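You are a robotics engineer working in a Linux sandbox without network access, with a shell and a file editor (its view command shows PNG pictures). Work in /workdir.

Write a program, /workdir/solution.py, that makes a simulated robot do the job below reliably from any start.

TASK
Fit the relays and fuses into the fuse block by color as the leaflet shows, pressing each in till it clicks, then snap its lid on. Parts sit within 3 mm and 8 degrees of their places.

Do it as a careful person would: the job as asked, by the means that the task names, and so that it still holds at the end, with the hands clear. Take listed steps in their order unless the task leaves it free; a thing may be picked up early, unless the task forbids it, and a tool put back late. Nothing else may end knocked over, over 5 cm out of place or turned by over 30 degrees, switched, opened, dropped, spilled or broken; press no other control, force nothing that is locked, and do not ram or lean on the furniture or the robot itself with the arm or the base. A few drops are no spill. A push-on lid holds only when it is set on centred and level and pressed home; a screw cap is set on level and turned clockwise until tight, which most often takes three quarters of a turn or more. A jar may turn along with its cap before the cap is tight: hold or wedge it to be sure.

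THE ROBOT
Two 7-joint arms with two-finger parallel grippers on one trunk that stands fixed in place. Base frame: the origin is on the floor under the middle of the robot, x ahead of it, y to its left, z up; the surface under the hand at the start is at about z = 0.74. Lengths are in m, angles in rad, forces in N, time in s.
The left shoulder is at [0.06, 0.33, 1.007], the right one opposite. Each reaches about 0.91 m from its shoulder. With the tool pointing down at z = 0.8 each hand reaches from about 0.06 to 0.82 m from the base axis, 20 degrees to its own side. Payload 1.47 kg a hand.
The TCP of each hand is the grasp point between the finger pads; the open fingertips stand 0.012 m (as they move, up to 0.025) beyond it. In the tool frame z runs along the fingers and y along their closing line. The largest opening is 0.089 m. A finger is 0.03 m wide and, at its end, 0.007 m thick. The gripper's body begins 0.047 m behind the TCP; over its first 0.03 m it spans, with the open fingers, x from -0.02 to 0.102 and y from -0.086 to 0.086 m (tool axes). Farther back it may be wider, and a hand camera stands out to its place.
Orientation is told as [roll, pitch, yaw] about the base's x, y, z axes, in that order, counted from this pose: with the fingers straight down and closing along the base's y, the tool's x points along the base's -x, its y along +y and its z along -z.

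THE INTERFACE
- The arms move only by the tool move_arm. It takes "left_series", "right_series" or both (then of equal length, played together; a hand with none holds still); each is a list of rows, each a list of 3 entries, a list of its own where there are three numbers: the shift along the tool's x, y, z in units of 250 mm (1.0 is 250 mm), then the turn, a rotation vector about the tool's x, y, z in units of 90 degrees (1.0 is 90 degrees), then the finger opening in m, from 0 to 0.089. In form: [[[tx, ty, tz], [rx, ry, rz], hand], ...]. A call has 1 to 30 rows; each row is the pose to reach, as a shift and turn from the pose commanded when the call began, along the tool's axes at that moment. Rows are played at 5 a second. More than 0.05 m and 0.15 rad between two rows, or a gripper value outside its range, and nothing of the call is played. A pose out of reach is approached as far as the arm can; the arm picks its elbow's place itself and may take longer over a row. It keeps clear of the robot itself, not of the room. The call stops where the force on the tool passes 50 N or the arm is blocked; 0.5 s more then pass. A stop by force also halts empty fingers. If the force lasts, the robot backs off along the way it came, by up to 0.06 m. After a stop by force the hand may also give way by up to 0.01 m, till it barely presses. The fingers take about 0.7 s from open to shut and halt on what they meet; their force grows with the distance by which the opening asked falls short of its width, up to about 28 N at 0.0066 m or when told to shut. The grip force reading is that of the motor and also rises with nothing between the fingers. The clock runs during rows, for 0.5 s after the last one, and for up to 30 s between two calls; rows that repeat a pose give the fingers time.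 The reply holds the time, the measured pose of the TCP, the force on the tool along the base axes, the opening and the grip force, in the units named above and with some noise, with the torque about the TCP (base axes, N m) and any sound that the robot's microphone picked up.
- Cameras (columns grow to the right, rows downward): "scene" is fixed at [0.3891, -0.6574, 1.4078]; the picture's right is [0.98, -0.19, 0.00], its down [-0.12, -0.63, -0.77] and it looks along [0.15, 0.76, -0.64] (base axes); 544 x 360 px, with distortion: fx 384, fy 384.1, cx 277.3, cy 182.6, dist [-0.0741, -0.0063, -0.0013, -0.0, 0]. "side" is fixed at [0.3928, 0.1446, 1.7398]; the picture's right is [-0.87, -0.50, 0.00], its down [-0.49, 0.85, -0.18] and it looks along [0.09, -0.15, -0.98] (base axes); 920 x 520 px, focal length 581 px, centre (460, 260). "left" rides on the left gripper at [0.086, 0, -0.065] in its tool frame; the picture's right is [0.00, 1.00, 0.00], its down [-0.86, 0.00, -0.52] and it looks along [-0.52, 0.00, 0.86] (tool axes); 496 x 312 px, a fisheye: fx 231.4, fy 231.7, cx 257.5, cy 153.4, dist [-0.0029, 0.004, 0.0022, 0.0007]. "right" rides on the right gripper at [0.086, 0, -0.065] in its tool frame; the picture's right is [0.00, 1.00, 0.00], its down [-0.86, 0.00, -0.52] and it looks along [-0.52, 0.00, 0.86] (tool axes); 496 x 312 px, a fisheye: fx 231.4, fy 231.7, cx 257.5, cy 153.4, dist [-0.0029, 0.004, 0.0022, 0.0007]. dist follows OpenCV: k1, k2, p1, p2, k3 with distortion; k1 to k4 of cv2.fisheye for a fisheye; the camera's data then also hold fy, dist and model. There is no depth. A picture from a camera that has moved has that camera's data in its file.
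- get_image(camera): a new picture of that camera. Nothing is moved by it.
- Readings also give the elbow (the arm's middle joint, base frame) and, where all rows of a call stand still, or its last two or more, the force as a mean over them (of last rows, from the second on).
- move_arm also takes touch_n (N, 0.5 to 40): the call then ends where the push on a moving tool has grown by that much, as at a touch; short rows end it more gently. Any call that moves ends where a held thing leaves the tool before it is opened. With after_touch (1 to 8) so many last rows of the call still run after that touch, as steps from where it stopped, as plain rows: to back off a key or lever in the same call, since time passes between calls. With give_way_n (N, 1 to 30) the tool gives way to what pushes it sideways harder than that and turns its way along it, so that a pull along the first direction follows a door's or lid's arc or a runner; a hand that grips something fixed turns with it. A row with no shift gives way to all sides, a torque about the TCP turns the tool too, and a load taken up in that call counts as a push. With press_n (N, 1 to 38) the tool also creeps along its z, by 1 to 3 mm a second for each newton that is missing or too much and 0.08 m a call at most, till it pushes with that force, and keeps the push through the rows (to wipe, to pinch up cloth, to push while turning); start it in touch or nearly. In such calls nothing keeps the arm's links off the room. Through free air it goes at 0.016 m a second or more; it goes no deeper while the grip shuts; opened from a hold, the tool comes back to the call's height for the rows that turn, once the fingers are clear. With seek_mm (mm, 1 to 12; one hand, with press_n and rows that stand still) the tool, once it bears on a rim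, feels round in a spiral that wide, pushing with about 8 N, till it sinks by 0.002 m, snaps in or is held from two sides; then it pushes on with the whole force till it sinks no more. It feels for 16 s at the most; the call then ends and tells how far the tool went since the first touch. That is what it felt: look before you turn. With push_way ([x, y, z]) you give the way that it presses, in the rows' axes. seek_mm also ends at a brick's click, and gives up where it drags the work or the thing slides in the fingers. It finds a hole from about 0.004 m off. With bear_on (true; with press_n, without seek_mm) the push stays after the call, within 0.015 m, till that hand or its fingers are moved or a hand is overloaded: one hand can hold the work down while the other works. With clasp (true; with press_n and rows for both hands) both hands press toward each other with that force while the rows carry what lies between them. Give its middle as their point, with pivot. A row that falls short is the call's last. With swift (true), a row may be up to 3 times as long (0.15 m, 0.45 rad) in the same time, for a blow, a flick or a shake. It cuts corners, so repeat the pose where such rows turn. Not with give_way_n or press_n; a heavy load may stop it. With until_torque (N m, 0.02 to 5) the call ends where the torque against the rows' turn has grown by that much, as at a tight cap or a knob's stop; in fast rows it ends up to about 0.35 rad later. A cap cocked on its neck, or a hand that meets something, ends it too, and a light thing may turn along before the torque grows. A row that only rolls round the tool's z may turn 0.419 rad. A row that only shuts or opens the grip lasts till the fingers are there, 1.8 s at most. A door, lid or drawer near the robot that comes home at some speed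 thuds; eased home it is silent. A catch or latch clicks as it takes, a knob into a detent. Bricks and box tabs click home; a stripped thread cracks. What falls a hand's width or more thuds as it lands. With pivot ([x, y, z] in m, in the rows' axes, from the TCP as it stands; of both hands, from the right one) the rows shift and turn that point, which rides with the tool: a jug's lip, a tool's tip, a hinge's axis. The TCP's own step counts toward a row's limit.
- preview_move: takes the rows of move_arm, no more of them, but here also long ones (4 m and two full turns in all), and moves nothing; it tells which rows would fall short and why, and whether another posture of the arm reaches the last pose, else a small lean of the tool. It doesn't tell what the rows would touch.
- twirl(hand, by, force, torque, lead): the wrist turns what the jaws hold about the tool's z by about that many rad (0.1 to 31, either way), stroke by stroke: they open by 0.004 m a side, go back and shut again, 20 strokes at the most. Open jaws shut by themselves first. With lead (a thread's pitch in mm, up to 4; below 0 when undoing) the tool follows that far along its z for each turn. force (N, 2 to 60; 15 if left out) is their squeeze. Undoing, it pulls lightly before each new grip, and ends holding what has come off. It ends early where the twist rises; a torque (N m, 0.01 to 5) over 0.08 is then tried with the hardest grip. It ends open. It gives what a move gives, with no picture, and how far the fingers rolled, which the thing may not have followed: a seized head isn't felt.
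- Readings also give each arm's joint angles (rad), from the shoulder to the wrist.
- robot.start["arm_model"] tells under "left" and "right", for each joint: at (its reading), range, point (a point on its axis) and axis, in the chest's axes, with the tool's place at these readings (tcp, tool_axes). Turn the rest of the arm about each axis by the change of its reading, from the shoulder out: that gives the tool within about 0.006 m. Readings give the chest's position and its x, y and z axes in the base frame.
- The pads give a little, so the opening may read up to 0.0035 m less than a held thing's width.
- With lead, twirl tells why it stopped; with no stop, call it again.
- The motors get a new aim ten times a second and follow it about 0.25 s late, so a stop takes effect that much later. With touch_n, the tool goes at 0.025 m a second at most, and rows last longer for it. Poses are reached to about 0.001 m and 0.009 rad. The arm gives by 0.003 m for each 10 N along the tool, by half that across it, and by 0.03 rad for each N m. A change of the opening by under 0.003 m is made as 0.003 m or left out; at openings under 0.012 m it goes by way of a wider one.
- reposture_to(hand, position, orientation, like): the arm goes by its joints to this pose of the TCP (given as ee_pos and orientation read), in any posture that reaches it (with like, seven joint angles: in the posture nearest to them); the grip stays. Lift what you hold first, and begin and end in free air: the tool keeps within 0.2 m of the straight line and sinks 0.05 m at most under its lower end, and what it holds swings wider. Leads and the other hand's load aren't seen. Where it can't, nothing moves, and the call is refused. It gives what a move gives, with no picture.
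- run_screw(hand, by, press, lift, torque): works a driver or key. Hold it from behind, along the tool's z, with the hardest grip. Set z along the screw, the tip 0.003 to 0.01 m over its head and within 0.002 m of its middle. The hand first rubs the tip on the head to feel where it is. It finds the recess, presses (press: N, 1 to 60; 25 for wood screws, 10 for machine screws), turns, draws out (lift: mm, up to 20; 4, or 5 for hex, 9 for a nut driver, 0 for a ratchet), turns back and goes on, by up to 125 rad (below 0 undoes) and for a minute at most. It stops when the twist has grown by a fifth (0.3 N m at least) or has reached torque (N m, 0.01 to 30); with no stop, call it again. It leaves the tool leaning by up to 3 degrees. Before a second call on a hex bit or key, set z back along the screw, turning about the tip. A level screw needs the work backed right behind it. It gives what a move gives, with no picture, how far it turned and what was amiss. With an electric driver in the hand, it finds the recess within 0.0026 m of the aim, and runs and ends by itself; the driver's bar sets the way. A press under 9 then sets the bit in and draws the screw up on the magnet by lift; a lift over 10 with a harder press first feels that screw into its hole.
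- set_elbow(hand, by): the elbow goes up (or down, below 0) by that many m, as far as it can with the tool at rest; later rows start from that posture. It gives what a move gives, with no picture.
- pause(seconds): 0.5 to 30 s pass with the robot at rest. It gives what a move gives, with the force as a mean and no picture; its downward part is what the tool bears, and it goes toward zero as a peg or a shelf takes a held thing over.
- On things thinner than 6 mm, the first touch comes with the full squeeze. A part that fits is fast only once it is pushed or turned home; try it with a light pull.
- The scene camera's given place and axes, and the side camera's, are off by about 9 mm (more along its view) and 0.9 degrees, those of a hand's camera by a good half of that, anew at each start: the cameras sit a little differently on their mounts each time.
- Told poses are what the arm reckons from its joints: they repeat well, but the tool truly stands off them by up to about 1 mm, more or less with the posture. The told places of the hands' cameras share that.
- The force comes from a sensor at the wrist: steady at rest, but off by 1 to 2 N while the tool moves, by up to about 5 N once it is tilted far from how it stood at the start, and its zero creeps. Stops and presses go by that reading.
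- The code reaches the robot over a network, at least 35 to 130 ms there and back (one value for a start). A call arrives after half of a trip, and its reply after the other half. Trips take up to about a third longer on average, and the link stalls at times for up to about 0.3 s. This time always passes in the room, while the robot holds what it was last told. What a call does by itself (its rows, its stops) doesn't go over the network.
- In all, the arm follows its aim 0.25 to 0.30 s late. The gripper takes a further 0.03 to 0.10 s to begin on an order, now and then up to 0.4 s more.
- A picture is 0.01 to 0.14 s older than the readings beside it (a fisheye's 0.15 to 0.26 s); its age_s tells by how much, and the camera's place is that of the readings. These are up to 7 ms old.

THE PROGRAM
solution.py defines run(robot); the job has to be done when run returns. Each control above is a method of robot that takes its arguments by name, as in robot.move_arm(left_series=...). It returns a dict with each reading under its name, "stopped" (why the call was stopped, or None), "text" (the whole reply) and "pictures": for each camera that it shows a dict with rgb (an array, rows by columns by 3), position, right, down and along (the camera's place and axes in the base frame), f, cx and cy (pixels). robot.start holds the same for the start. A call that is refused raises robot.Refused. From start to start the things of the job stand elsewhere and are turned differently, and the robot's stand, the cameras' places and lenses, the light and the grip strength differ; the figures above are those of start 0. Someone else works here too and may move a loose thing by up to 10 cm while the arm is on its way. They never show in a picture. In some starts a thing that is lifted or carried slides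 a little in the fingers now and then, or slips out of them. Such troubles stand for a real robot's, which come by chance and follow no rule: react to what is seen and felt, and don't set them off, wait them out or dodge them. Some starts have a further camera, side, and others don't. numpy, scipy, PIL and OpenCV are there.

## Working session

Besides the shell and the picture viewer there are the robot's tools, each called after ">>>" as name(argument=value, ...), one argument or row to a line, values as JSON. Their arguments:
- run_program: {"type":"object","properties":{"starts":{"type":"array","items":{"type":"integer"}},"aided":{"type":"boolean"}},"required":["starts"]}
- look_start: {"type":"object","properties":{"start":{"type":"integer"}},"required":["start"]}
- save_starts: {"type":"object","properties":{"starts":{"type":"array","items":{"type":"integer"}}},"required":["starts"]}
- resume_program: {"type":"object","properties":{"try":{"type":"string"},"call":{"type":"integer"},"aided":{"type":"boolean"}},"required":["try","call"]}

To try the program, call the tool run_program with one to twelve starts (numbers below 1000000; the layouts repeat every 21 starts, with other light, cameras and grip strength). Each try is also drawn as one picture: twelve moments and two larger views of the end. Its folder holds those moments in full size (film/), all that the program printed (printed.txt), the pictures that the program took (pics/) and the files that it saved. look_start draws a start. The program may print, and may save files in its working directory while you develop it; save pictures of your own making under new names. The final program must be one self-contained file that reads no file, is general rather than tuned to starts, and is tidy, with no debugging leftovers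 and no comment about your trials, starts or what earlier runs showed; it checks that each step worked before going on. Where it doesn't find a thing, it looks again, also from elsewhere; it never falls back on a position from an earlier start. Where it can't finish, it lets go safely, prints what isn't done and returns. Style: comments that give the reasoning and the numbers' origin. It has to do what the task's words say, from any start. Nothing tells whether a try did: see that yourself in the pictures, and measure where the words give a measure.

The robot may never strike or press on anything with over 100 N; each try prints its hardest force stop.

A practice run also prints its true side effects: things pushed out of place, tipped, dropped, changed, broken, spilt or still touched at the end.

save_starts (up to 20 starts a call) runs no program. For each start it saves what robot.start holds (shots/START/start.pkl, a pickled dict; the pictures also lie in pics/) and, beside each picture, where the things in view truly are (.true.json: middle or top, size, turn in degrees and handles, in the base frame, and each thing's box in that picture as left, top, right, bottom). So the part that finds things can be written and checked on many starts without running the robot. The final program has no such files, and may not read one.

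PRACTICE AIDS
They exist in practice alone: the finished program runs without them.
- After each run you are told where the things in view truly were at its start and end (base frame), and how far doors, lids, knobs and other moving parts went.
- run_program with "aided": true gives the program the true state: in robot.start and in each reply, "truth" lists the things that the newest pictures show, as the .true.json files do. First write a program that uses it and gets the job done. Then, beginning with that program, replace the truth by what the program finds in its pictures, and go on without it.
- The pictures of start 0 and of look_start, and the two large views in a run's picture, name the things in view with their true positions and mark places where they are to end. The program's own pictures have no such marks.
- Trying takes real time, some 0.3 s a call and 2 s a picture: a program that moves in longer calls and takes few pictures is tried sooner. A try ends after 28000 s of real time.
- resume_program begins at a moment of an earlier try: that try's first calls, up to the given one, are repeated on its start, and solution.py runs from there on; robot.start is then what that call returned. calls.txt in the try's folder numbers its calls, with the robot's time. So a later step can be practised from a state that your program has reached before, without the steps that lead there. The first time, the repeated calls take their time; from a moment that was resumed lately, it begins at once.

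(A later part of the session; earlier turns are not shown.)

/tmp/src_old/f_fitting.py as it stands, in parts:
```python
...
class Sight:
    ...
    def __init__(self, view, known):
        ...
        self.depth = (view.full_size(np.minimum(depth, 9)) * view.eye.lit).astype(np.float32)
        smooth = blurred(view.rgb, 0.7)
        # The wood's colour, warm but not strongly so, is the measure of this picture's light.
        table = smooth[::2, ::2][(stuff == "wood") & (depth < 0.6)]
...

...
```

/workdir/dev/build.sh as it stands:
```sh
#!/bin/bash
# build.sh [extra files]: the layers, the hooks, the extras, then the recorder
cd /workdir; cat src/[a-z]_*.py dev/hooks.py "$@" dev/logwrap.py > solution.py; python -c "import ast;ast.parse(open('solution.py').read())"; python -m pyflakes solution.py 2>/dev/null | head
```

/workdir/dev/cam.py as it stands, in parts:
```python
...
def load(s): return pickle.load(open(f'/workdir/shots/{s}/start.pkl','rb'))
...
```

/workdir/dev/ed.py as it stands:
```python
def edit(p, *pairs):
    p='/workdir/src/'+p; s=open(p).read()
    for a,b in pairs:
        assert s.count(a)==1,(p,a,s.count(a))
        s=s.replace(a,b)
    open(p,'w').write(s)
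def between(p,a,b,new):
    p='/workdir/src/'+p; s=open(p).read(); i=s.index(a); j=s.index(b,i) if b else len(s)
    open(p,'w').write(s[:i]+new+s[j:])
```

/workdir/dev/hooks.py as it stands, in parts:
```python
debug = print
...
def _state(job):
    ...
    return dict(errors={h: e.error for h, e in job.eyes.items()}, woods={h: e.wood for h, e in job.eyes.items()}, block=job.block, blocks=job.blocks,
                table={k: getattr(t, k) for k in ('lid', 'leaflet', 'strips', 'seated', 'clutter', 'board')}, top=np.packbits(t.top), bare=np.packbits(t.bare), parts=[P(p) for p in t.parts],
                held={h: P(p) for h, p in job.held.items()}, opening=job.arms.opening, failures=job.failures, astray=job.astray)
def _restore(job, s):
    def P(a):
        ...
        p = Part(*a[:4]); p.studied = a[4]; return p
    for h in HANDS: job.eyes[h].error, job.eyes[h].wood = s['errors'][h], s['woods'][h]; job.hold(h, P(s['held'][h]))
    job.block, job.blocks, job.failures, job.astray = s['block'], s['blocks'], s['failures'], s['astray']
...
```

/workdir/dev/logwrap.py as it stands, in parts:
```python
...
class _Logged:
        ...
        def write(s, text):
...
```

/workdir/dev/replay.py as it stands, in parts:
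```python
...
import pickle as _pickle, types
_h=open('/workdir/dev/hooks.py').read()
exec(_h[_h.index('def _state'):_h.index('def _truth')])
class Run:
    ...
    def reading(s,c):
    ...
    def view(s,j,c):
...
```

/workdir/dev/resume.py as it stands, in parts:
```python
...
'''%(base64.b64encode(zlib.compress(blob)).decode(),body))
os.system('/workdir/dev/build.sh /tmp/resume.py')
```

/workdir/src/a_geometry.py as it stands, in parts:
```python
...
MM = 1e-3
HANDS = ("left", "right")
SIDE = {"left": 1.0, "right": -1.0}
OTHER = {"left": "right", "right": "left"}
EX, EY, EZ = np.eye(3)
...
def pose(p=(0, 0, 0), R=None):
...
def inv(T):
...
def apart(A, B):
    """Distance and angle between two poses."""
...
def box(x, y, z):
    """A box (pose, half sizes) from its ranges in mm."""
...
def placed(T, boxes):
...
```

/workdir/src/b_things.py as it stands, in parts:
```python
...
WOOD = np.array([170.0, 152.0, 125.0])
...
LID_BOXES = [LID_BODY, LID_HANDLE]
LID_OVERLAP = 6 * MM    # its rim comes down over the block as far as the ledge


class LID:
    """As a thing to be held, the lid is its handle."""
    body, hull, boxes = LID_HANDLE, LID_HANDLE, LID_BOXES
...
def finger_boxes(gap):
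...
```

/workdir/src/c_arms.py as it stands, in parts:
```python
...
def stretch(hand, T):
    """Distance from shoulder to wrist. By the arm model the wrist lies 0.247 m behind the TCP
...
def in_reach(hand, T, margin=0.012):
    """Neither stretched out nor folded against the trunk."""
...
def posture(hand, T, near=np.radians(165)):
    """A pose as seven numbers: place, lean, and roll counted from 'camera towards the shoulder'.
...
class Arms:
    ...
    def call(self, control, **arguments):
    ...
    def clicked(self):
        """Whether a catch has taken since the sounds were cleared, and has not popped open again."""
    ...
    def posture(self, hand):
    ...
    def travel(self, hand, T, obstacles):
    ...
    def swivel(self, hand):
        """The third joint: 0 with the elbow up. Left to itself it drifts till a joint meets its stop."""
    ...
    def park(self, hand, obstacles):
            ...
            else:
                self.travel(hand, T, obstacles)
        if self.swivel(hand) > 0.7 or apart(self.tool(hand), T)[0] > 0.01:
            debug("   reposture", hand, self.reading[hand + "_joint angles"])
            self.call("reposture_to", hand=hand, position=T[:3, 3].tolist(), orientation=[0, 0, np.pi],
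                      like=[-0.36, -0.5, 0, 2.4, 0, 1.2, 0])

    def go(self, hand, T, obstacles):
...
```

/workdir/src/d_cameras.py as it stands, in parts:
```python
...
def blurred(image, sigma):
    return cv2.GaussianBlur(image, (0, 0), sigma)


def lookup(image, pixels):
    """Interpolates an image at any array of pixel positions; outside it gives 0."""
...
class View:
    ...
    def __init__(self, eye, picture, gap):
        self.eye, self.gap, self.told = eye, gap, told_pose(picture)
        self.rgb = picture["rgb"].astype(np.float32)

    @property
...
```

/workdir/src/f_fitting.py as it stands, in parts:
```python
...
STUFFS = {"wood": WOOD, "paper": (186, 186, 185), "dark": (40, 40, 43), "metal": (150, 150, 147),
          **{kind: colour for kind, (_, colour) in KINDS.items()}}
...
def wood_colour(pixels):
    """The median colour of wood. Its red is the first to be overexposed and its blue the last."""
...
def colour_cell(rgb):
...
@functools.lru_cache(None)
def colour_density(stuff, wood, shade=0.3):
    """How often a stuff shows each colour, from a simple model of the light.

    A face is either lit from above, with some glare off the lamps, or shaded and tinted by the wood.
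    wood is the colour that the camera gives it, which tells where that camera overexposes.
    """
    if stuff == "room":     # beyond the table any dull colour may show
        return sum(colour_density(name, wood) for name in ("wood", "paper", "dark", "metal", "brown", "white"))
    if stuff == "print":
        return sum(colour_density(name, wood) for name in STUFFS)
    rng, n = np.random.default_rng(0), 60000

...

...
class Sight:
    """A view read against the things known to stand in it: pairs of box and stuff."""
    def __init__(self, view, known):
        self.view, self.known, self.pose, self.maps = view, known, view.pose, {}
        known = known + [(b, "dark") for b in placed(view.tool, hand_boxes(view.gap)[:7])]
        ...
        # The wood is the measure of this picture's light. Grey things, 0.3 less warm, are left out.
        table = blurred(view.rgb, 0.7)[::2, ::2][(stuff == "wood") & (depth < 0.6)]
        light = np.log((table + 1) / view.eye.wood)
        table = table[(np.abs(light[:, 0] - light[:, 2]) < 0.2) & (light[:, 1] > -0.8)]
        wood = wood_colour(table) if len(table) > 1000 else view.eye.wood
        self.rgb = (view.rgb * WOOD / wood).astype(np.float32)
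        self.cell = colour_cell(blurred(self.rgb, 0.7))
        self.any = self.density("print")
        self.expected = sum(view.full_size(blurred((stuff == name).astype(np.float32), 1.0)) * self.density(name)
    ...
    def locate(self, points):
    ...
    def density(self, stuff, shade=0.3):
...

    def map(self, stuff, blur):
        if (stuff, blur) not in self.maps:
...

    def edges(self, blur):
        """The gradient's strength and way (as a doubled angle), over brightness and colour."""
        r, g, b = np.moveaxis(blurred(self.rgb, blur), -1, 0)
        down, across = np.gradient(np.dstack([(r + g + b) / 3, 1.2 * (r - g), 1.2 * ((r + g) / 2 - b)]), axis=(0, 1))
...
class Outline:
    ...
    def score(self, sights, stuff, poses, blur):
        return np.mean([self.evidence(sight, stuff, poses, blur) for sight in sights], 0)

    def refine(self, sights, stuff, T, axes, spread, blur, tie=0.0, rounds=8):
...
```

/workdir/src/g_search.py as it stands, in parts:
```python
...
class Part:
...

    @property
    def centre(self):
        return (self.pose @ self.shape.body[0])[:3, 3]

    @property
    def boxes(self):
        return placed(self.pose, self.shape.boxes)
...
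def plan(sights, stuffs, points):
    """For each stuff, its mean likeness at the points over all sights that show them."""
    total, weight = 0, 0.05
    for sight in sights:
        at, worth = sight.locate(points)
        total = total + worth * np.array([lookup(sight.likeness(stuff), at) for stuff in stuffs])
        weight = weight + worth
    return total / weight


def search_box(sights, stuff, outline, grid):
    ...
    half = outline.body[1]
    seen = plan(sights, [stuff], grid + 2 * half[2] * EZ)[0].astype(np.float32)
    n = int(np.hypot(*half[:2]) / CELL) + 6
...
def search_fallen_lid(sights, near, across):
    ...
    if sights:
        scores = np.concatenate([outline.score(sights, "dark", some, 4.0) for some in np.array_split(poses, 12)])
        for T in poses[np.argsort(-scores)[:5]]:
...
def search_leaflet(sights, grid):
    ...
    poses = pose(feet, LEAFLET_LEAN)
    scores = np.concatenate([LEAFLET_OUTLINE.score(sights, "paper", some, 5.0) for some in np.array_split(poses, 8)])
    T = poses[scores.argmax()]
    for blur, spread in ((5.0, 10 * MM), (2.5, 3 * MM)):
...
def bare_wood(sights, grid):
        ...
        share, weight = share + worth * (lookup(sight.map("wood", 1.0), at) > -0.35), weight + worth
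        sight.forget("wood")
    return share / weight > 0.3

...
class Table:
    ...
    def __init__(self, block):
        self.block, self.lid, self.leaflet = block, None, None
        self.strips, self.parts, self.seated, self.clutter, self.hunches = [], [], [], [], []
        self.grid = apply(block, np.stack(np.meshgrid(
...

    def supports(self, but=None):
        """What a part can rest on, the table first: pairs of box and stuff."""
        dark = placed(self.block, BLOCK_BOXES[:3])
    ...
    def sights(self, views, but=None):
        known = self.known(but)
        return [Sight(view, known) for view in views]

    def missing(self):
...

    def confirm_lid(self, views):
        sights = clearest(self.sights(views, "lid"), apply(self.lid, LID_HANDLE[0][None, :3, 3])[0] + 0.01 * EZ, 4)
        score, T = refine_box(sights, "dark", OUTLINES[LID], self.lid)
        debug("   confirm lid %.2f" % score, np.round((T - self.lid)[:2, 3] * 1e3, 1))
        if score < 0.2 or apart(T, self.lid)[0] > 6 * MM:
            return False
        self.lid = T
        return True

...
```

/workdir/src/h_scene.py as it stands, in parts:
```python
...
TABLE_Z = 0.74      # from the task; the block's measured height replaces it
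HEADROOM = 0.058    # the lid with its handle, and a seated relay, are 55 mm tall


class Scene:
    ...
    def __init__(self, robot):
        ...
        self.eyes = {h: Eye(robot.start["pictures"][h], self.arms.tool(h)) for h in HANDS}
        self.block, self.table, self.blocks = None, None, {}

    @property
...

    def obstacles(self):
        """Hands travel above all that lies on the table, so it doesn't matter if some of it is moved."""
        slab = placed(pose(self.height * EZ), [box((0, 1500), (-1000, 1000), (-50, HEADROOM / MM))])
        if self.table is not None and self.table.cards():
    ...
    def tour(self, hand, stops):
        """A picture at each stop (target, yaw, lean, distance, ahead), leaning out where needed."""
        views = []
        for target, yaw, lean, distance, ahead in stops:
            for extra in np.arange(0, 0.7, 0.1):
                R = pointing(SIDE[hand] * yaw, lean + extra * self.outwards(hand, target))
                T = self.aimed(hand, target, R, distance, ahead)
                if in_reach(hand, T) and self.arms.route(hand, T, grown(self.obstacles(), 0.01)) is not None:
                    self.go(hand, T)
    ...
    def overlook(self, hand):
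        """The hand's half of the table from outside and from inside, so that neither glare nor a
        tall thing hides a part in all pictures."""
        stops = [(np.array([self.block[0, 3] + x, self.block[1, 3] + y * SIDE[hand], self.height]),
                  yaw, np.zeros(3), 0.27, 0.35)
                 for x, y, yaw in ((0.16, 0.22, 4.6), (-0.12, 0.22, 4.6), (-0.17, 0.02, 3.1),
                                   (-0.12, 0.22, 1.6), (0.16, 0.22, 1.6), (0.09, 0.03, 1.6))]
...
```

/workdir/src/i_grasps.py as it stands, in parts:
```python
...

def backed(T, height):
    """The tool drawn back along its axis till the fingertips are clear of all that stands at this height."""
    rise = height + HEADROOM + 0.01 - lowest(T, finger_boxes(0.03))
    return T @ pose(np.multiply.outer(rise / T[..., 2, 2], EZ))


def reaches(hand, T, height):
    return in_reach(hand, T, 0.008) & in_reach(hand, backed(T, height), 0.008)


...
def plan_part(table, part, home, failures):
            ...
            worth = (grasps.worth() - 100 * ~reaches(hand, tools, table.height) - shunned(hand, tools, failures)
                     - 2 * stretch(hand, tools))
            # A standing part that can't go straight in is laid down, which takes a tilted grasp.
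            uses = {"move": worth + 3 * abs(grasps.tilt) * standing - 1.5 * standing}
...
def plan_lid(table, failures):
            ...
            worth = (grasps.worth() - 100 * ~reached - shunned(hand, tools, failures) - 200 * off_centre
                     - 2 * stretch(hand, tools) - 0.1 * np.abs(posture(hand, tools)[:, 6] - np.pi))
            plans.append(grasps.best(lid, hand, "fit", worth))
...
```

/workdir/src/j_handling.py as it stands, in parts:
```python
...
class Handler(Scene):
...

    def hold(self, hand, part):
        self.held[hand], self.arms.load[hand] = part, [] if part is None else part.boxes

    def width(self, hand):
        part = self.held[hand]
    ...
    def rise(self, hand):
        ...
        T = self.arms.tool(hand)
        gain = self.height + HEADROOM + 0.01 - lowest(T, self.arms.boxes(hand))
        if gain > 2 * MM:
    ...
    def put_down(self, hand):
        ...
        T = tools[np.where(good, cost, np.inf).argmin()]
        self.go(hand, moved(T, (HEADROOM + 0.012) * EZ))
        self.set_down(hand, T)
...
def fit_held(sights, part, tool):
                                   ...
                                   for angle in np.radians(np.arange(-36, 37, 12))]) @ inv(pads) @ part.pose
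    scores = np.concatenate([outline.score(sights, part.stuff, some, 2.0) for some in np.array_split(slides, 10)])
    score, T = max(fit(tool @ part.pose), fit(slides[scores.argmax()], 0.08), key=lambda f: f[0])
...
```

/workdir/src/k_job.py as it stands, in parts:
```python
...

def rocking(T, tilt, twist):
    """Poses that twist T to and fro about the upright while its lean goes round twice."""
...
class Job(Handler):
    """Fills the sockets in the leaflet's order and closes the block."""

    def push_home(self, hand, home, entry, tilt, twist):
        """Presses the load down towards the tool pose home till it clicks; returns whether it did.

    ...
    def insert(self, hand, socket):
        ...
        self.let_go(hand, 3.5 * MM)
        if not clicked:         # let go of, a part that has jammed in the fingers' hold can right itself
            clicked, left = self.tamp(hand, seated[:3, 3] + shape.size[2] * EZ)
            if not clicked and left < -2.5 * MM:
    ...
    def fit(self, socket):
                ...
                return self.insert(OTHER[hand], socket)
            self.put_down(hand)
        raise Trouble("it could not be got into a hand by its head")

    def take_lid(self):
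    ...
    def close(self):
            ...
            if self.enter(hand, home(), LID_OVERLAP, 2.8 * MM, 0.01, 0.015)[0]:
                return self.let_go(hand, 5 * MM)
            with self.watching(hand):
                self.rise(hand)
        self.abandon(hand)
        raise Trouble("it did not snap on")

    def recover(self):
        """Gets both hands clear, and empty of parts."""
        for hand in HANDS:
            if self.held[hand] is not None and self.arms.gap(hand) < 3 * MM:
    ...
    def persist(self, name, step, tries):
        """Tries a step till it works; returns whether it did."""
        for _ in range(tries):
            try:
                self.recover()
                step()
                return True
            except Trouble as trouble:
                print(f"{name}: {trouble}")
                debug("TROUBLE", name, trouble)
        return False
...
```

```bash
cd /workdir; export OMP_NUM_THREADS=1 OPENBLAS_NUM_THREADS=1; cat > /tmp/e.py <<'E'
import sys,re; sys.path.insert(0,'/workdir/dev')
from ed import *
edit('b_things.py',('''LID_OVERLAP = 6 * MM    # its rim comes down over the block as far as the ledge
''','''LID_OVERLAP = 6 * MM    # its rim comes down over the block as far as the ledge
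# How high things stand on the table: the lid with its handle, and a seated relay, are 55 mm tall.
# Once it has been let go of, the lid may lie on the block (79 mm), or aslant on the relays.
HEADROOM, LID_HEADROOM = 58 * MM, 100 * MM
'''))
edit('h_scene.py',('''HEADROOM = 0.058    # the lid with its handle, and a seated relay, are 55 mm tall
''',''),
('''    def obstacles(self):
''','''    @property
    def ceiling(self):
        return self.height + HEADROOM if self.table is None else self.table.ceiling

    def obstacles(self):
'''),
('''placed(pose(self.height * EZ), [box((0, 1500), (-1000, 1000), (-50, HEADROOM / MM))])''','''placed(pose(self.ceiling * EZ), [box((0, 1500), (-1000, 1000), (-150, 0))])'''),
('''        self.block, self.table, self.blocks = None, None, {}
''','''        self.block, self.table, self.blocks, self.rounds = None, None, {}, 0
'''),
('''        tall thing hides a part in all pictures."""
        stops = [(np.array([self.block[0, 3] + x, self.block[1, 3] + y * SIDE[hand], self.height]),
                  yaw, np.zeros(3), 0.27, 0.35)
''','''        tall thing hides a part in all pictures. Each new round takes other viewpoints."""
        twist, wider = ((0, 0), (0.7, 0.07), (-0.7, -0.05))[self.rounds % 3]
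        stops = [(np.array([self.block[0, 3] + x, self.block[1, 3] + (y + wider) * SIDE[hand], self.height]),
                  yaw + twist, np.zeros(3), 0.27, 0.35)
'''),
('''        views = []
        for hand in HANDS:
            self.park(OTHER[hand])
            views += self.overlook(hand)
''','''        views = []
        self.rounds += 1
        for hand in HANDS:
            self.park(OTHER[hand])
            views += self.overlook(hand)
'''))
edit('g_search.py',('''        self.block, self.lid, self.leaflet = block, None, None
''','''        self.block, self.lid, self.leaflet, self.headroom = block, None, None, HEADROOM
'''),
('''    def supports(self, but=None):
''','''    @property
    def ceiling(self):
        return self.height + self.headroom

    def supports(self, but=None):
'''),
('''    def confirm_lid(self, views):
''','''    def confirm_lid(self, views):
        """From near by its ends are out of sight, so a small shift along its length means nothing."""
'''),
('''        if score < 0.2 or apart(T, self.lid)[0] > 6 * MM:
            return False
        self.lid = T
''','''        across, along = (inv(self.lid) @ T)[:2, 3]
        if score < 0.2 or abs(across) > 6 * MM or abs(along) > 12 * MM:
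            return False
        self.lid = T @ pose(-along * EY)
'''))
edit('i_grasps.py',('''def backed(T, height):
    """The tool drawn back along its axis till the fingertips are clear of all that stands at this height."""
    rise = height + HEADROOM + 0.01 - lowest(T, finger_boxes(0.03))
''','''def backed(T, ceiling):
    """The tool drawn back along its axis till the fingertips are clear of all that stands under the ceiling."""
    rise = np.maximum(ceiling + 0.01 - lowest(T, finger_boxes(0.03)), 0.02)
'''),
('''def reaches(hand, T, height):
    return in_reach(hand, T, 0.008) & in_reach(hand, backed(T, height), 0.008)
''','''def reaches(hand, T, ceiling):
    return in_reach(hand, T, 0.008) & in_reach(hand, backed(T, ceiling), 0.008)


def strain(hand, T):
    """What counts against a pose: a stretched arm, and a roll near the wrist's stop, where the elbow has to swing out."""
    return 2 * stretch(hand, T) + 1.5 * (np.abs(posture(hand, T)[..., 6] - np.radians(170)) > np.radians(160))
'''),
('''                     - 2 * stretch(hand, tools))
''','''                     - strain(hand, tools))
'''),
('''- 2 * stretch(hand, tools) - 0.1''','''- strain(hand, tools) - 0.1'''))
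for f in ('i_grasps.py','j_handling.py'):
    p='/workdir/src/'+f; s=open(p).read()
    s=re.sub(r'((?:backed|reaches)\([^\n]*?)(table|self)\.height\)',r'\1\2.ceiling)',s)
    open(p,'w').write(s)
edit('j_handling.py',('self.height + HEADROOM + 0.01 - lowest','self.ceiling + 0.01 - lowest'),
('(HEADROOM + 0.012) * EZ','(self.table.headroom + 0.012) * EZ'),
('''    def hold(self, hand, part):
''','''    def hold(self, hand, part):
        if any(thing is not None and thing.shape is LID for thing in (part, self.held[hand])):
            self.table.headroom = LID_HEADROOM if part is None else HEADROOM
'''))
edit('c_arms.py',('''        self.travel(hand, T, obstacles)
        if self.swivel(hand) > 1.3 or apart(self.tool(hand), T)[0] > 0.01:
            self.park(hand, obstacles)
''','''        """An arm that has wound itself up is straightened out on the way, unless it carries something."""
        self.travel(hand, T, obstacles)
        if not self.load[hand] and (self.swivel(hand) > 1.3 or apart(self.tool(hand), T)[0] > 0.01):
            self.park(hand, obstacles)
'''),
('''            self.call("reposture_to", hand=hand, position=T[:3, 3].tolist(), orientation=[0, 0, np.pi],
                      like=[-0.36, -0.5, 0, 2.4, 0, 1.2, 0])
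''','''            with contextlib.suppress(Trouble):      # refused, the arm still works as it stands
                self.call("reposture_to", hand=hand, position=T[:3, 3].tolist(), orientation=[0, 0, np.pi],
                          like=[-0.36, -0.5, 0, 2.4, 0, 1.2, 0])
'''))
edit('k_job.py',('''        if not clicked:         # let go of, a part that has jammed in the fingers' hold can right itself
''','''        if not (clicked and self.arms.clicked()):   # let go of, a part that has jammed in the hold can right itself
'''),
('''                return self.let_go(hand, 5 * MM)
''','''                self.let_go(hand, 5 * MM)
                if not self.arms.clicked():
                    raise self.lost("it came off again", self.block[:3, 3])
                return
'''),
('''    def recover(self):
        """Gets both hands clear, and empty of parts."""
''','''    def recover(self):
        """Gets both hands clear, and empty of parts; in the last resort just where they are."""
'''),
('''                self.put_down(hand)

    def persist''','''                self.attempts_to_put_down += 1
                (self.put_down if self.attempts_to_put_down < 3 else self.abandon)(hand)
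        self.attempts_to_put_down = 0

    def persist'''),
('''        for _ in range(tries):
            try:
''','''        for _ in range(tries):
            if self.arms.reading["t"] > PATIENCE:
                break
            try:
'''),
('''            except Trouble as trouble:
''','''            except (Trouble, ValueError, IndexError, cv2.error) as trouble:     # a fit can also break down
'''),
('''def rocking(''','''PATIENCE = 6000     # s: four times what the job takes


def rocking('''),
('''    """Fills the sockets in the leaflet's order and closes the block."""
''','''    """Fills the sockets in the leaflet's order and closes the block."""

    attempts_to_put_down = 0
'''))
E
python /tmp/e.py; grep -n "HEADROOM\|backed(\|reaches(" src/[ij]*.py | cut -c1-190
python - <<'E'
p='/workdir/dev/hooks.py'; s=open(p).read()
s=s.replace("'seated', 'clutter', 'board')}","'seated', 'clutter', 'board', 'headroom')}").replace("job.hold(h, P(s['held'][h]))","job.held[h] = P(s['held'][h]); job.arms.load[h] = job.held[h].boxes if job.held[h] else []")
open(p,'w').write(s)
p='/workdir/src/k_job.py'; s=open(p).read()
s=s.replace('''debug("TROUBLE", name, trouble)''','''debug("TROUBLE", name, trouble, "" if isinstance(trouble, Trouble) else "CRASH " + __import__("traceback").format_exc())''')
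open(p,'w').write(s)
E
grep -n "lid" runs/025_start27/debug.txt | tail -20; python dev/resume.py 025_start27
```

```text
src/i_grasps.py:100:def backed(T, ceiling):
src/i_grasps.py:106:def reaches(hand, T, ceiling):
src/i_grasps.py:107:    return in_reach(hand, T, 0.008) & in_reach(hand, backed(T, ceiling), 0.008)
src/i_grasps.py:128:            worth = (grasps.worth() - 100 * ~reaches(hand, tools, table.ceiling) - shunned(hand, tools, failures)
src/i_grasps.py:133:                fits = [reaches(hand, home @ pose(R=yawed(a)) @ grasps.holds, table.ceiling) for a in (0, np.pi)]
src/i_grasps.py:135:            elif home is not None and reaches(OTHER[hand], home @ pose(0.04 * EZ, DOWN), table.ceiling):
src/i_grasps.py:163:                     - 100 * ~reaches(hand, path, table.ceiling).all(0) - shunned(hand, tools, failures)
src/i_grasps.py:183:                              for rise in (0, 0.08)], 0) & reaches(hand, tools, table.ceiling)
src/j_handling.py:24:            self.table.headroom = LID_HEADROOM if part is None else HEADROOM
src/j_handling.py:73:        self.arms.straight(hand, backed(self.arms.tool(hand), self.ceiling))
src/j_handling.py:78:        self.go(plan.hand, backed(plan.tool, self.ceiling))
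src/j_handling.py:93:            self.go(plan.hand, backed(plan.tool, self.ceiling))
src/j_handling.py:100:        self.arms.settle(plan.hand, backed(plan.tool, self.ceiling))
src/j_handling.py:108:            arms.straight(hand, backed(plan.tool, self.ceiling))
src/j_handling.py:134:        arms.straight(hand, backed(arms.tool(hand), self.ceiling))
src/j_handling.py:261:            good = reaches(hand, tools, self.ceiling) & (stretch(hand, backed(tools, self.ceiling)) > 0.25) & (
3:  96    lid 0.69 [ 0.7  -0.02  0.74]
233: 772 lid right room 4.0 worth 4.4 [0.259, 0.0, -0.966, 0.069]
234: 775    confirm lid 0.65 [-0.2  6.7]
235: 775 lid: it is not where it was
236: 775 TROUBLE lid it is not where it was
237: 785    flat lid 0.89 [ 0.7   -0.019  0.74 ]
238: 785    lid 0.89 [ 0.7   -0.019  0.74 ]
239: 785 lid right room 4.0 worth 4.4 [0.259, 0.0, -0.966, 0.069]
240: 789    confirm lid 0.66 [0.1 6.9]
241: 789 lid: it is not where it was
242: 789 TROUBLE lid it is not where it was
243: 798    flat lid 0.89 [ 0.7   -0.019  0.74 ]
244: 798    lid 0.89 [ 0.7   -0.019  0.74 ]
245: 798 lid right room 4.0 worth 4.4 [0.259, 0.0, -0.966, 0.069]
246: 802    confirm lid 0.65 [0.3 6. ]
258: 844 All parts are fitted and the lid is snapped on.
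[(96, 'recover'), (96, 'fit'), (109, 'insert'), (116, 'push'), (128, 'recover'), (128, 'fit'), (148, 'measure'), (160, 'measure'), (160, 'insert'), (169, 'push'), (182, 'recover'), (182, 'fit'), (199, 'measure'), (211, 'measure'), (211, 'insert'), (219, 'push'), (231, 'recover'), (231, 'fit'), (283, 'measure'), (295, 'measure'), (295, 'insert'), (303, 'push'), (316, 'recover'), (316, 'fit'), (338, 'measure'), (350, 'measure'), (350, 'insert'), (358, 'push'), (373, 'recover'), (373, 'fit'), (409, 'recover'), (409, 'fit'), (441, 'measure'), (453, 'measure'), (453, 'insert'), (461, 'push'), (473, 'recover'), (473, 'fit'), (503, 'measure'), (515, 'measure'), (515, 'insert'), (524, 'push'), (536, 'recover'), (536, 'fit'), (554, 'measure'), (566, 'measure'), (566, 'insert'), (574, 'push'), (586, 'recover'), (586, 'fit'), (599, 'insert'), (606, 'push'), (619, 'recover'), (619, 'fit'), (639, 'measure'), (651, 'measure'), (651, 'insert'), (660, 'push'), (671, 'recover'), (671, 'fit'), (691, 'measure'), (703, 'measure'), (703, 'insert'), (710, 'push'), (723, 'recover'), (723, 'fit'), (740, 'measure'), (752, 'measure'), (752, 'insert'), (760, 'push'), (772, 'recover'), (772, 'close'), (775, 'recover'), (775, 'close'), (789, 'recover'), (789, 'close'), (823, 'measure'), (831, 'push')]
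```

```bash
cd /workdir; dev/build.sh
```

```text
(no output)
```

>>> run_program(
  starts=[30,43,45,47,49,52,53,54],
  aided=true,
)

```text
start 30: the simulator could not run this start; take another

start 43: the simulator could not run this start; take another

start 45: the simulator could not run this start; take another

start 47: the simulator could not run this start; take another

start 49: the simulator could not run this start; take another

start 52: the simulator could not run this start; take another

start 53: the simulator could not run this start; take another

start 54: the program ran to its end; ended at 1369 s after 810 calls; force stops 0; side effects: none; picture: runs/031_start54/film.png
truly, at the start (base frame, m): red fuse middle [0.7, 0.073, 0.744], turned 69.0 degrees; yellow fuse middle [0.531, 0.22, 0.744], turned -120.0 degrees; blue fuse middle [0.83, 0.184, 0.744], turned 141.0 degrees; green fuse middle [0.603, 0.135, 0.762], turned 0.0 degrees; brown fuse middle [0.43, 0.064, 0.744], turned 60.0 degrees; orange fuse middle [0.639, 0.068, 0.744], turned 90.0 degrees; white fuse middle [0.737, 0.207, 0.744], turned 127.0 degrees; black relay middle [0.603, -0.364, 0.754], turned 70.0 degrees; grey relay middle [0.431, -0.183, 0.754], turned -111.0 degrees; black relay middle [0.373, -0.197, 0.754], turned -4.0 degrees; purple relay middle [0.8, -0.247, 0.748], turned 60.0 degrees; teal relay middle [0.65, -0.209, 0.748], turned -175.0 degrees; fuse block lid middle [0.75, -0.081, 0.767], turned -89.0 degrees; spacer sleeve middle [0.553, -0.49, 0.751], turned -90.0 degrees; carbon drag washer middle [0.63, -0.493, 0.761], turned -90.0 degrees; knurled handle nut middle [0.708, -0.485, 0.746], turned -90.0 degrees
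truly, at the end (base frame, m): red fuse middle [0.561, 0.014, 0.775], turned 89.0 degrees; yellow fuse middle [0.561, -0.014, 0.775], turned 90.0 degrees; blue fuse middle [0.561, -0.042, 0.775], turned -90.0 degrees; green fuse middle [0.561, -0.07, 0.775], turned 90.0 degrees; brown fuse middle [0.561, -0.098, 0.775], turned 90.0 degrees; orange fuse middle [0.561, -0.126, 0.775], turned 90.0 degrees; white fuse middle [0.561, -0.154, 0.775], turned 90.0 degrees; grey relay middle [0.615, -0.034, 0.777], turned -90.0 degrees; black relay middle [0.615, 0.012, 0.777], turned -90.0 degrees; purple relay middle [0.615, -0.122, 0.777], turned 90.0 degrees; teal relay middle [0.615, -0.158, 0.777], turned 90.0 degrees; fuse block lid middle [0.59, -0.07, 0.791], turned -90.0 degrees; decoy wing middle [0.516, 0.5, 0.759], turned -180.0 degrees; spacer sleeve middle [0.553, -0.49, 0.751], turned -90.0 degrees; main gear middle [0.553, -0.565, 0.744], turned -90.0 degrees; carbon drag washer middle [0.63, -0.493, 0.761], turned -90.0 degrees
 810 RESULT [] 1369.3
```

```bash
cd /workdir; free -m; ps aux --sort=-rss | head -5 | cut -c1-150; ls -d runs/02[5-9]* runs/03*; for d in runs/02[6-9]* runs/03*; do echo $d; ls $d | head -12 | tr '\n' ' '; tail -n 2 $d/calls.txt 2>/dev/null | cut -c1-150; done
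```

```text
               total        used        free      shared  buff/cache   available
Mem:            3984         333        3700          13         148        3650
Swap:              0           0           0
USER       PID %CPU %MEM    VSZ   RSS TTY      STAT START   TIME COMMAND
root         1  0.3  0.3  66176 14064 ?        S<Ll 03:14   2:06 /process_api --firecracker-init --addr 0.0.0.0:2024 --max-ws-buffer-size 32768 --bloc
agent    23782  0.0  0.1   7112  4216 ?        R    14:34   0:00 ps aux --sort=-rss
agent      449  0.0  0.0   6152  3384 ?        Ss   03:14   0:00 bash /dev/fd/3
runs/025_start21
runs/025_start23
runs/025_start25
runs/025_start27
runs/025_start29
runs/025_start30
runs/025_start34
runs/025_start35
runs/031_start30
runs/031_start43
runs/031_start45
runs/031_start47
runs/031_start49
runs/031_start52
runs/031_start53
runs/031_start54
runs/02[6-9]*
runs/031_start30
debug.txt pics printed.txt solution.py runs/031_start43
debug.txt pics printed.txt solution.py runs/031_start45
debug.txt pics printed.txt solution.py runs/031_start47
debug.txt pics printed.txt solution.py runs/031_start49
debug.txt pics printed.txt solution.py runs/031_start52
debug.txt pics printed.txt solution.py runs/031_start53
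debug.txt pics printed.txt solution.py runs/031_start54
calls.txt debug.txt film film.png log.pkl notes.pkl pics printed.txt solution.py 809 1367.9 s move_arm
810 1369.3 s set_elbowls: cannot access 'runs/02[6-9]*': No such file or directory
```

```bash
cd /workdir; for d in runs/031*; do echo $d $(ls $d/pics | wc -l) $(stat -c %y $d/solution.py | cut -c12-19) $(ls -t $d/pics | head -1) $(stat -c %y $d/pics | cut -c12-19); wc -c $d/debug.txt $d/printed.txt | head -2 | tr '\n' ' '; tail -n 2 $d/debug.txt | cut -c1-150; tail -n 3 $d/printed.txt | cut -c1-200; done; dmesg 2>/dev/null | tail -5
```

```text
runs/031_start30 64 13:52:55 000_left.json 13:55:34
0 runs/031_start30/debug.txt 0 runs/031_start30/printed.txt runs/031_start43 64 13:53:23 000_left.json 13:56:12
0 runs/031_start43/debug.txt 0 runs/031_start43/printed.txt runs/031_start45 64 13:52:55 000_left.json 13:55:24
0 runs/031_start45/debug.txt 0 runs/031_start45/printed.txt runs/031_start47 64 13:52:55 000_left.json 13:55:32
0 runs/031_start47/debug.txt 0 runs/031_start47/printed.txt runs/031_start49 64 13:53:30 000_left.json 13:56:19
0 runs/031_start49/debug.txt 0 runs/031_start49/printed.txt runs/031_start52 64 13:52:55 000_left.json 13:55:19
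0 runs/031_start52/debug.txt 0 runs/031_start52/printed.txt runs/031_start53 64 13:53:32 000_left.json 13:56:22
0 runs/031_start53/debug.txt 0 runs/031_start53/printed.txt runs/031_start54 222 13:53:32 000_left.json 14:30:35
14150 runs/031_start54/debug.txt    22 runs/031_start54/printed.txt  810 All parts are fitted and the lid is snapped on.
 810 RESULT [] 1369.3
 810 RESULT [] 1369.3
```

```bash
cd /workdir; export OMP_NUM_THREADS=1 OPENBLAS_NUM_THREADS=1; grep -n "\.rgb\|forget\|\.maps\|\.any\b" src/*.py | cut -c1-160; cat > /tmp/e.py <<'E'
import sys,re; sys.path.insert(0,'/workdir/dev')
from ed import *
edit('d_cameras.py',('''        self.rgb = picture["rgb"].astype(np.float32)
''','''        self.rgb = picture["rgb"]
'''),('return cv2.GaussianBlur(image, (0, 0), sigma)','return cv2.GaussianBlur(np.asarray(image, np.float32), (0, 0), sigma)'))
edit('f_fitting.py',
('def colour_density(stuff, wood, shade=0.3):','def colour_density(stuff, wood, shade):'),
('sum(colour_density(name, wood) for name in ("wood", "paper", "dark", "metal", "brown", "white"))','sum(colour_density(name, wood, shade) for name in ("wood", "paper", "dark", "metal", "brown", "white"))'),
('sum(colour_density(name, wood) for name in STUFFS)','sum(colour_density(name, wood, shade) for name in STUFFS)'),
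('''    wood is the colour that the camera gives it, which tells where that camera overexposes.
''','''    shade is the share of the latter. wood is how the camera sees the wood, which tells where it overexposes.
'''),
('self.view, self.known, self.pose, self.maps = view, known, view.pose, {}','self.view, self.known, self.pose = view, known, view.pose'),
('''        wood = wood_colour(table) if len(table) > 1000 else view.eye.wood
        self.rgb = (view.rgb * WOOD / wood).astype(np.float32)
        self.cell = colour_cell(blurred(self.rgb, 0.7))
''','''        self.gain = (WOOD / (wood_colour(table) if len(table) > 1000 else view.eye.wood)).astype(np.float32)
        self.cell = colour_cell(smooth * self.gain).astype(np.int32)
'''),
('''        table = blurred(view.rgb, 0.7)[::2, ::2][(stuff''','''        smooth = blurred(view.rgb, 0.7)
        table = smooth[::2, ::2][(stuff'''),
('blurred(self.rgb, blur)','blurred(self.view.rgb, blur) * self.gain'))
between('f_fitting.py','    def map(self, stuff, blur):','    def edges(self','''    @functools.lru_cache(60)    # what the fit of one part needs; all maps of all sights would take 200 MB
    def map(self, stuff, blur):
        return self.edges(blur) if stuff == "edges" else blurred(self.likeness(stuff), blur)

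''')
edit('g_search.py',('''        for sight in sights:
            sight.forget(kind)
''',''),('''        sight.forget("wood")
''',''),
('''    total, weight = 0, 0.05
    for sight in sights:
        at, worth = sight.locate(points)
        total = total + worth * np.array([lookup(sight.likeness(stuff), at) for stuff in stuffs])
        weight = weight + worth
    return total / weight
''','''    total, weight = np.zeros((len(stuffs),) + points.shape[:-1], np.float32), np.float32(0.05)
    for sight in sights:
        at, worth = sight.locate(points)
        for layer, stuff in zip(total, stuffs):
            layer += worth * lookup(sight.likeness(stuff), at)
        weight = weight + worth.astype(np.float32)
    return total / weight
'''),('grid + 2 * half[2] * EZ)[0].astype(np.float32)','grid + 2 * half[2] * EZ)[0]'))
E
python /tmp/e.py; python /tmp/mem.py
```

```text
src/d_cameras.py:57:        self.rgb = picture["rgb"].astype(np.float32)
src/d_cameras.py:75:        return half.repeat(2, 0).repeat(2, 1)[:self.rgb.shape[0], :self.rgb.shape[1]]
src/e_block.py:63:    seen = pattern(view.rectified(view.rgb, pose(centre), wide, wide), 0.5, 3)
src/e_block.py:91:    seen = pattern(view.rectified(view.rgb, block, xs, ys), 0.7, 8)
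src/f_fitting.py:56:    return wood_colour(np.vstack([view.rectified(view.rgb, *patch)[view.rectified(view.free(), *patch) > 0.99]
src/f_fitting.py:64:        self.view, self.known, self.pose, self.maps = view, known, view.pose, {}
src/f_fitting.py:71:        table = blurred(view.rgb, 0.7)[::2, ::2][(stuff == "wood") & (depth < 0.6)]
src/f_fitting.py:75:        self.rgb = (view.rgb * WOOD / wood).astype(np.float32)
src/f_fitting.py:76:        self.cell = colour_cell(blurred(self.rgb, 0.7))
src/f_fitting.py:77:        self.any = self.density("print")
src/f_fitting.py:94:        ratio = own / (self.expected + 0.02 * np.maximum(self.any - own, 0) + 2e-6)
src/f_fitting.py:98:        if (stuff, blur) not in self.maps:
src/f_fitting.py:99:            self.maps[stuff, blur] = self.edges(blur) if stuff == "edges" else blurred(self.likeness(stuff), blur)
src/f_fitting.py:100:        return self.maps[stuff, blur]
src/f_fitting.py:102:    def forget(self, stuff):
src/f_fitting.py:103:        self.maps = {key: value for key, value in self.maps.items() if key[0] != stuff}
src/f_fitting.py:107:        r, g, b = np.moveaxis(blurred(self.rgb, blur), -1, 0)
src/g_search.py:128:    scores = sum(w * outline.evidence(sight, kind, poses, 1.0) for sight, w in zip(sights, worth) if w.any())
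src/g_search.py:205:            sight.forget(kind)
src/g_search.py:215:        sight.forget("wood")
src/j_handling.py:263:            if good.any():
imports 94
views 144
search_box before 95 peak 134 after 123 rss 303 t 1.4
search_leaflet before 142 peak 178 after 167 rss 357 t 2.1
search_box before 186 peak 197 after 167 rss 383 t 1.5
search_box before 186 peak 197 after 167 rss 386 t 1.5
bare_wood before 186 peak 191 after 159 rss 380 t 0.2
search_parts before 225 peak 278 after 161 rss 422 t 64.6
maxrss 487 CacheInfo(hits=3529, misses=56, maxsize=None, currsize=56)
```

```bash
cd /workdir; export OMP_NUM_THREADS=1 OPENBLAS_NUM_THREADS=1; cat > /tmp/e.py <<'E'
import sys,re; sys.path.insert(0,'/workdir/dev')
from ed import *
edit('f_fitting.py',('''        self.any = self.density("print")
''',''),('np.maximum(self.any - own, 0)','np.maximum(self.density("print") - own, 0)'))
edit('g_search.py',('''        known = self.known(but)
        return [Sight''','''        known = self.known(but)
        Sight.map.cache_clear()     # the earlier sights are done with
        return [Sight'''))
E
python /tmp/e.py; python /tmp/mem.py; sed -i '/tracemalloc.start/d' /tmp/mem.py; python /tmp/mem.py | tail -2; python dev/t_map.py - 025_start21 025_start30; grep -c . runs/031_start54/debug.txt; grep "TROUBLE\|lid" runs/031_start54/debug.txt
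```

```text
imports 94
views 144
search_box before 62 peak 117 after 107 rss 277 t 2.2
search_leaflet before 78 peak 117 after 107 rss 275 t 2.1
search_box before 78 peak 117 after 107 rss 270 t 1.4
search_box before 78 peak 117 after 107 rss 277 t 1.5
bare_wood before 78 peak 101 after 95 rss 257 t 0.2
search_parts before 79 peak 261 after 144 rss 354 t 65.5
maxrss 448 CacheInfo(hits=5115, misses=56, maxsize=None, currsize=56)
search_parts before 0 peak 0 after 0 rss 330 t 53.3
maxrss 439 CacheInfo(hits=5115, misses=56, maxsize=None, currsize=56)
025_start21  [167. 145. 115.] [165. 139. 110.] t=60 missing [] strips 2 leaflet True lid True clutter 5 meanscore 0.94 med 0.8 
025_start30  [159. 151. 133.] [227. 132.  86.] t=74 missing [] strips 2 leaflet True lid True clutter 7 meanscore 0.94 med 1.0 white(0.47 1.0)
250
 103    lid 0.73 [ 0.749 -0.081  0.739]
 767 lid right room 6.6 worth 4.2 [0.259, 0.0, -0.966, 0.062]
 770    confirm lid 0.96 [-0.2 -0.4]
 810 All parts are fitted and the lid is snapped on.
```

```bash
cd /workdir; export OMP_NUM_THREADS=1 OPENBLAS_NUM_THREADS=1; cat > /tmp/e.py <<'E'
import sys,re; sys.path.insert(0,'/workdir/dev')
from ed import *
edit('f_fitting.py',('''        return np.mean([self.evidence(sight, stuff, poses, blur) for sight in sights], 0)
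''','''        """The mean evidence of the sights; the poses are taken in batches to spare memory."""
        return np.concatenate([np.mean([self.evidence(sight, stuff, poses[k:k + 200], blur) for sight in sights], 0)
                               for k in range(0, len(poses), 200)])
'''))
edit('g_search.py',('np.concatenate([outline.score(sights, "dark", some, 4.0) for some in np.array_split(poses, 12)])','outline.score(sights, "dark", poses, 4.0)'),
('''    scores = np.concatenate([LEAFLET_OUTLINE.score(sights, "paper", some, 5.0) for some in np.array_split(poses, 8)])
    T = poses[scores.argmax()]''','''    T = poses[LEAFLET_OUTLINE.score(sights, "paper", poses, 5.0).argmax()]'''))
edit('j_handling.py',('np.concatenate([outline.score(sights, part.stuff, some, 2.0) for some in np.array_split(slides, 10)])','outline.score(sights, part.stuff, slides, 2.0)'))
E
python /tmp/e.py;  python /tmp/mem.py | tail -2; dev/build.sh
```

```text
search_parts before 0 peak 0 after 0 rss 319 t 49.7
maxrss 330 CacheInfo(hits=5115, misses=56, maxsize=None, currsize=56)
```

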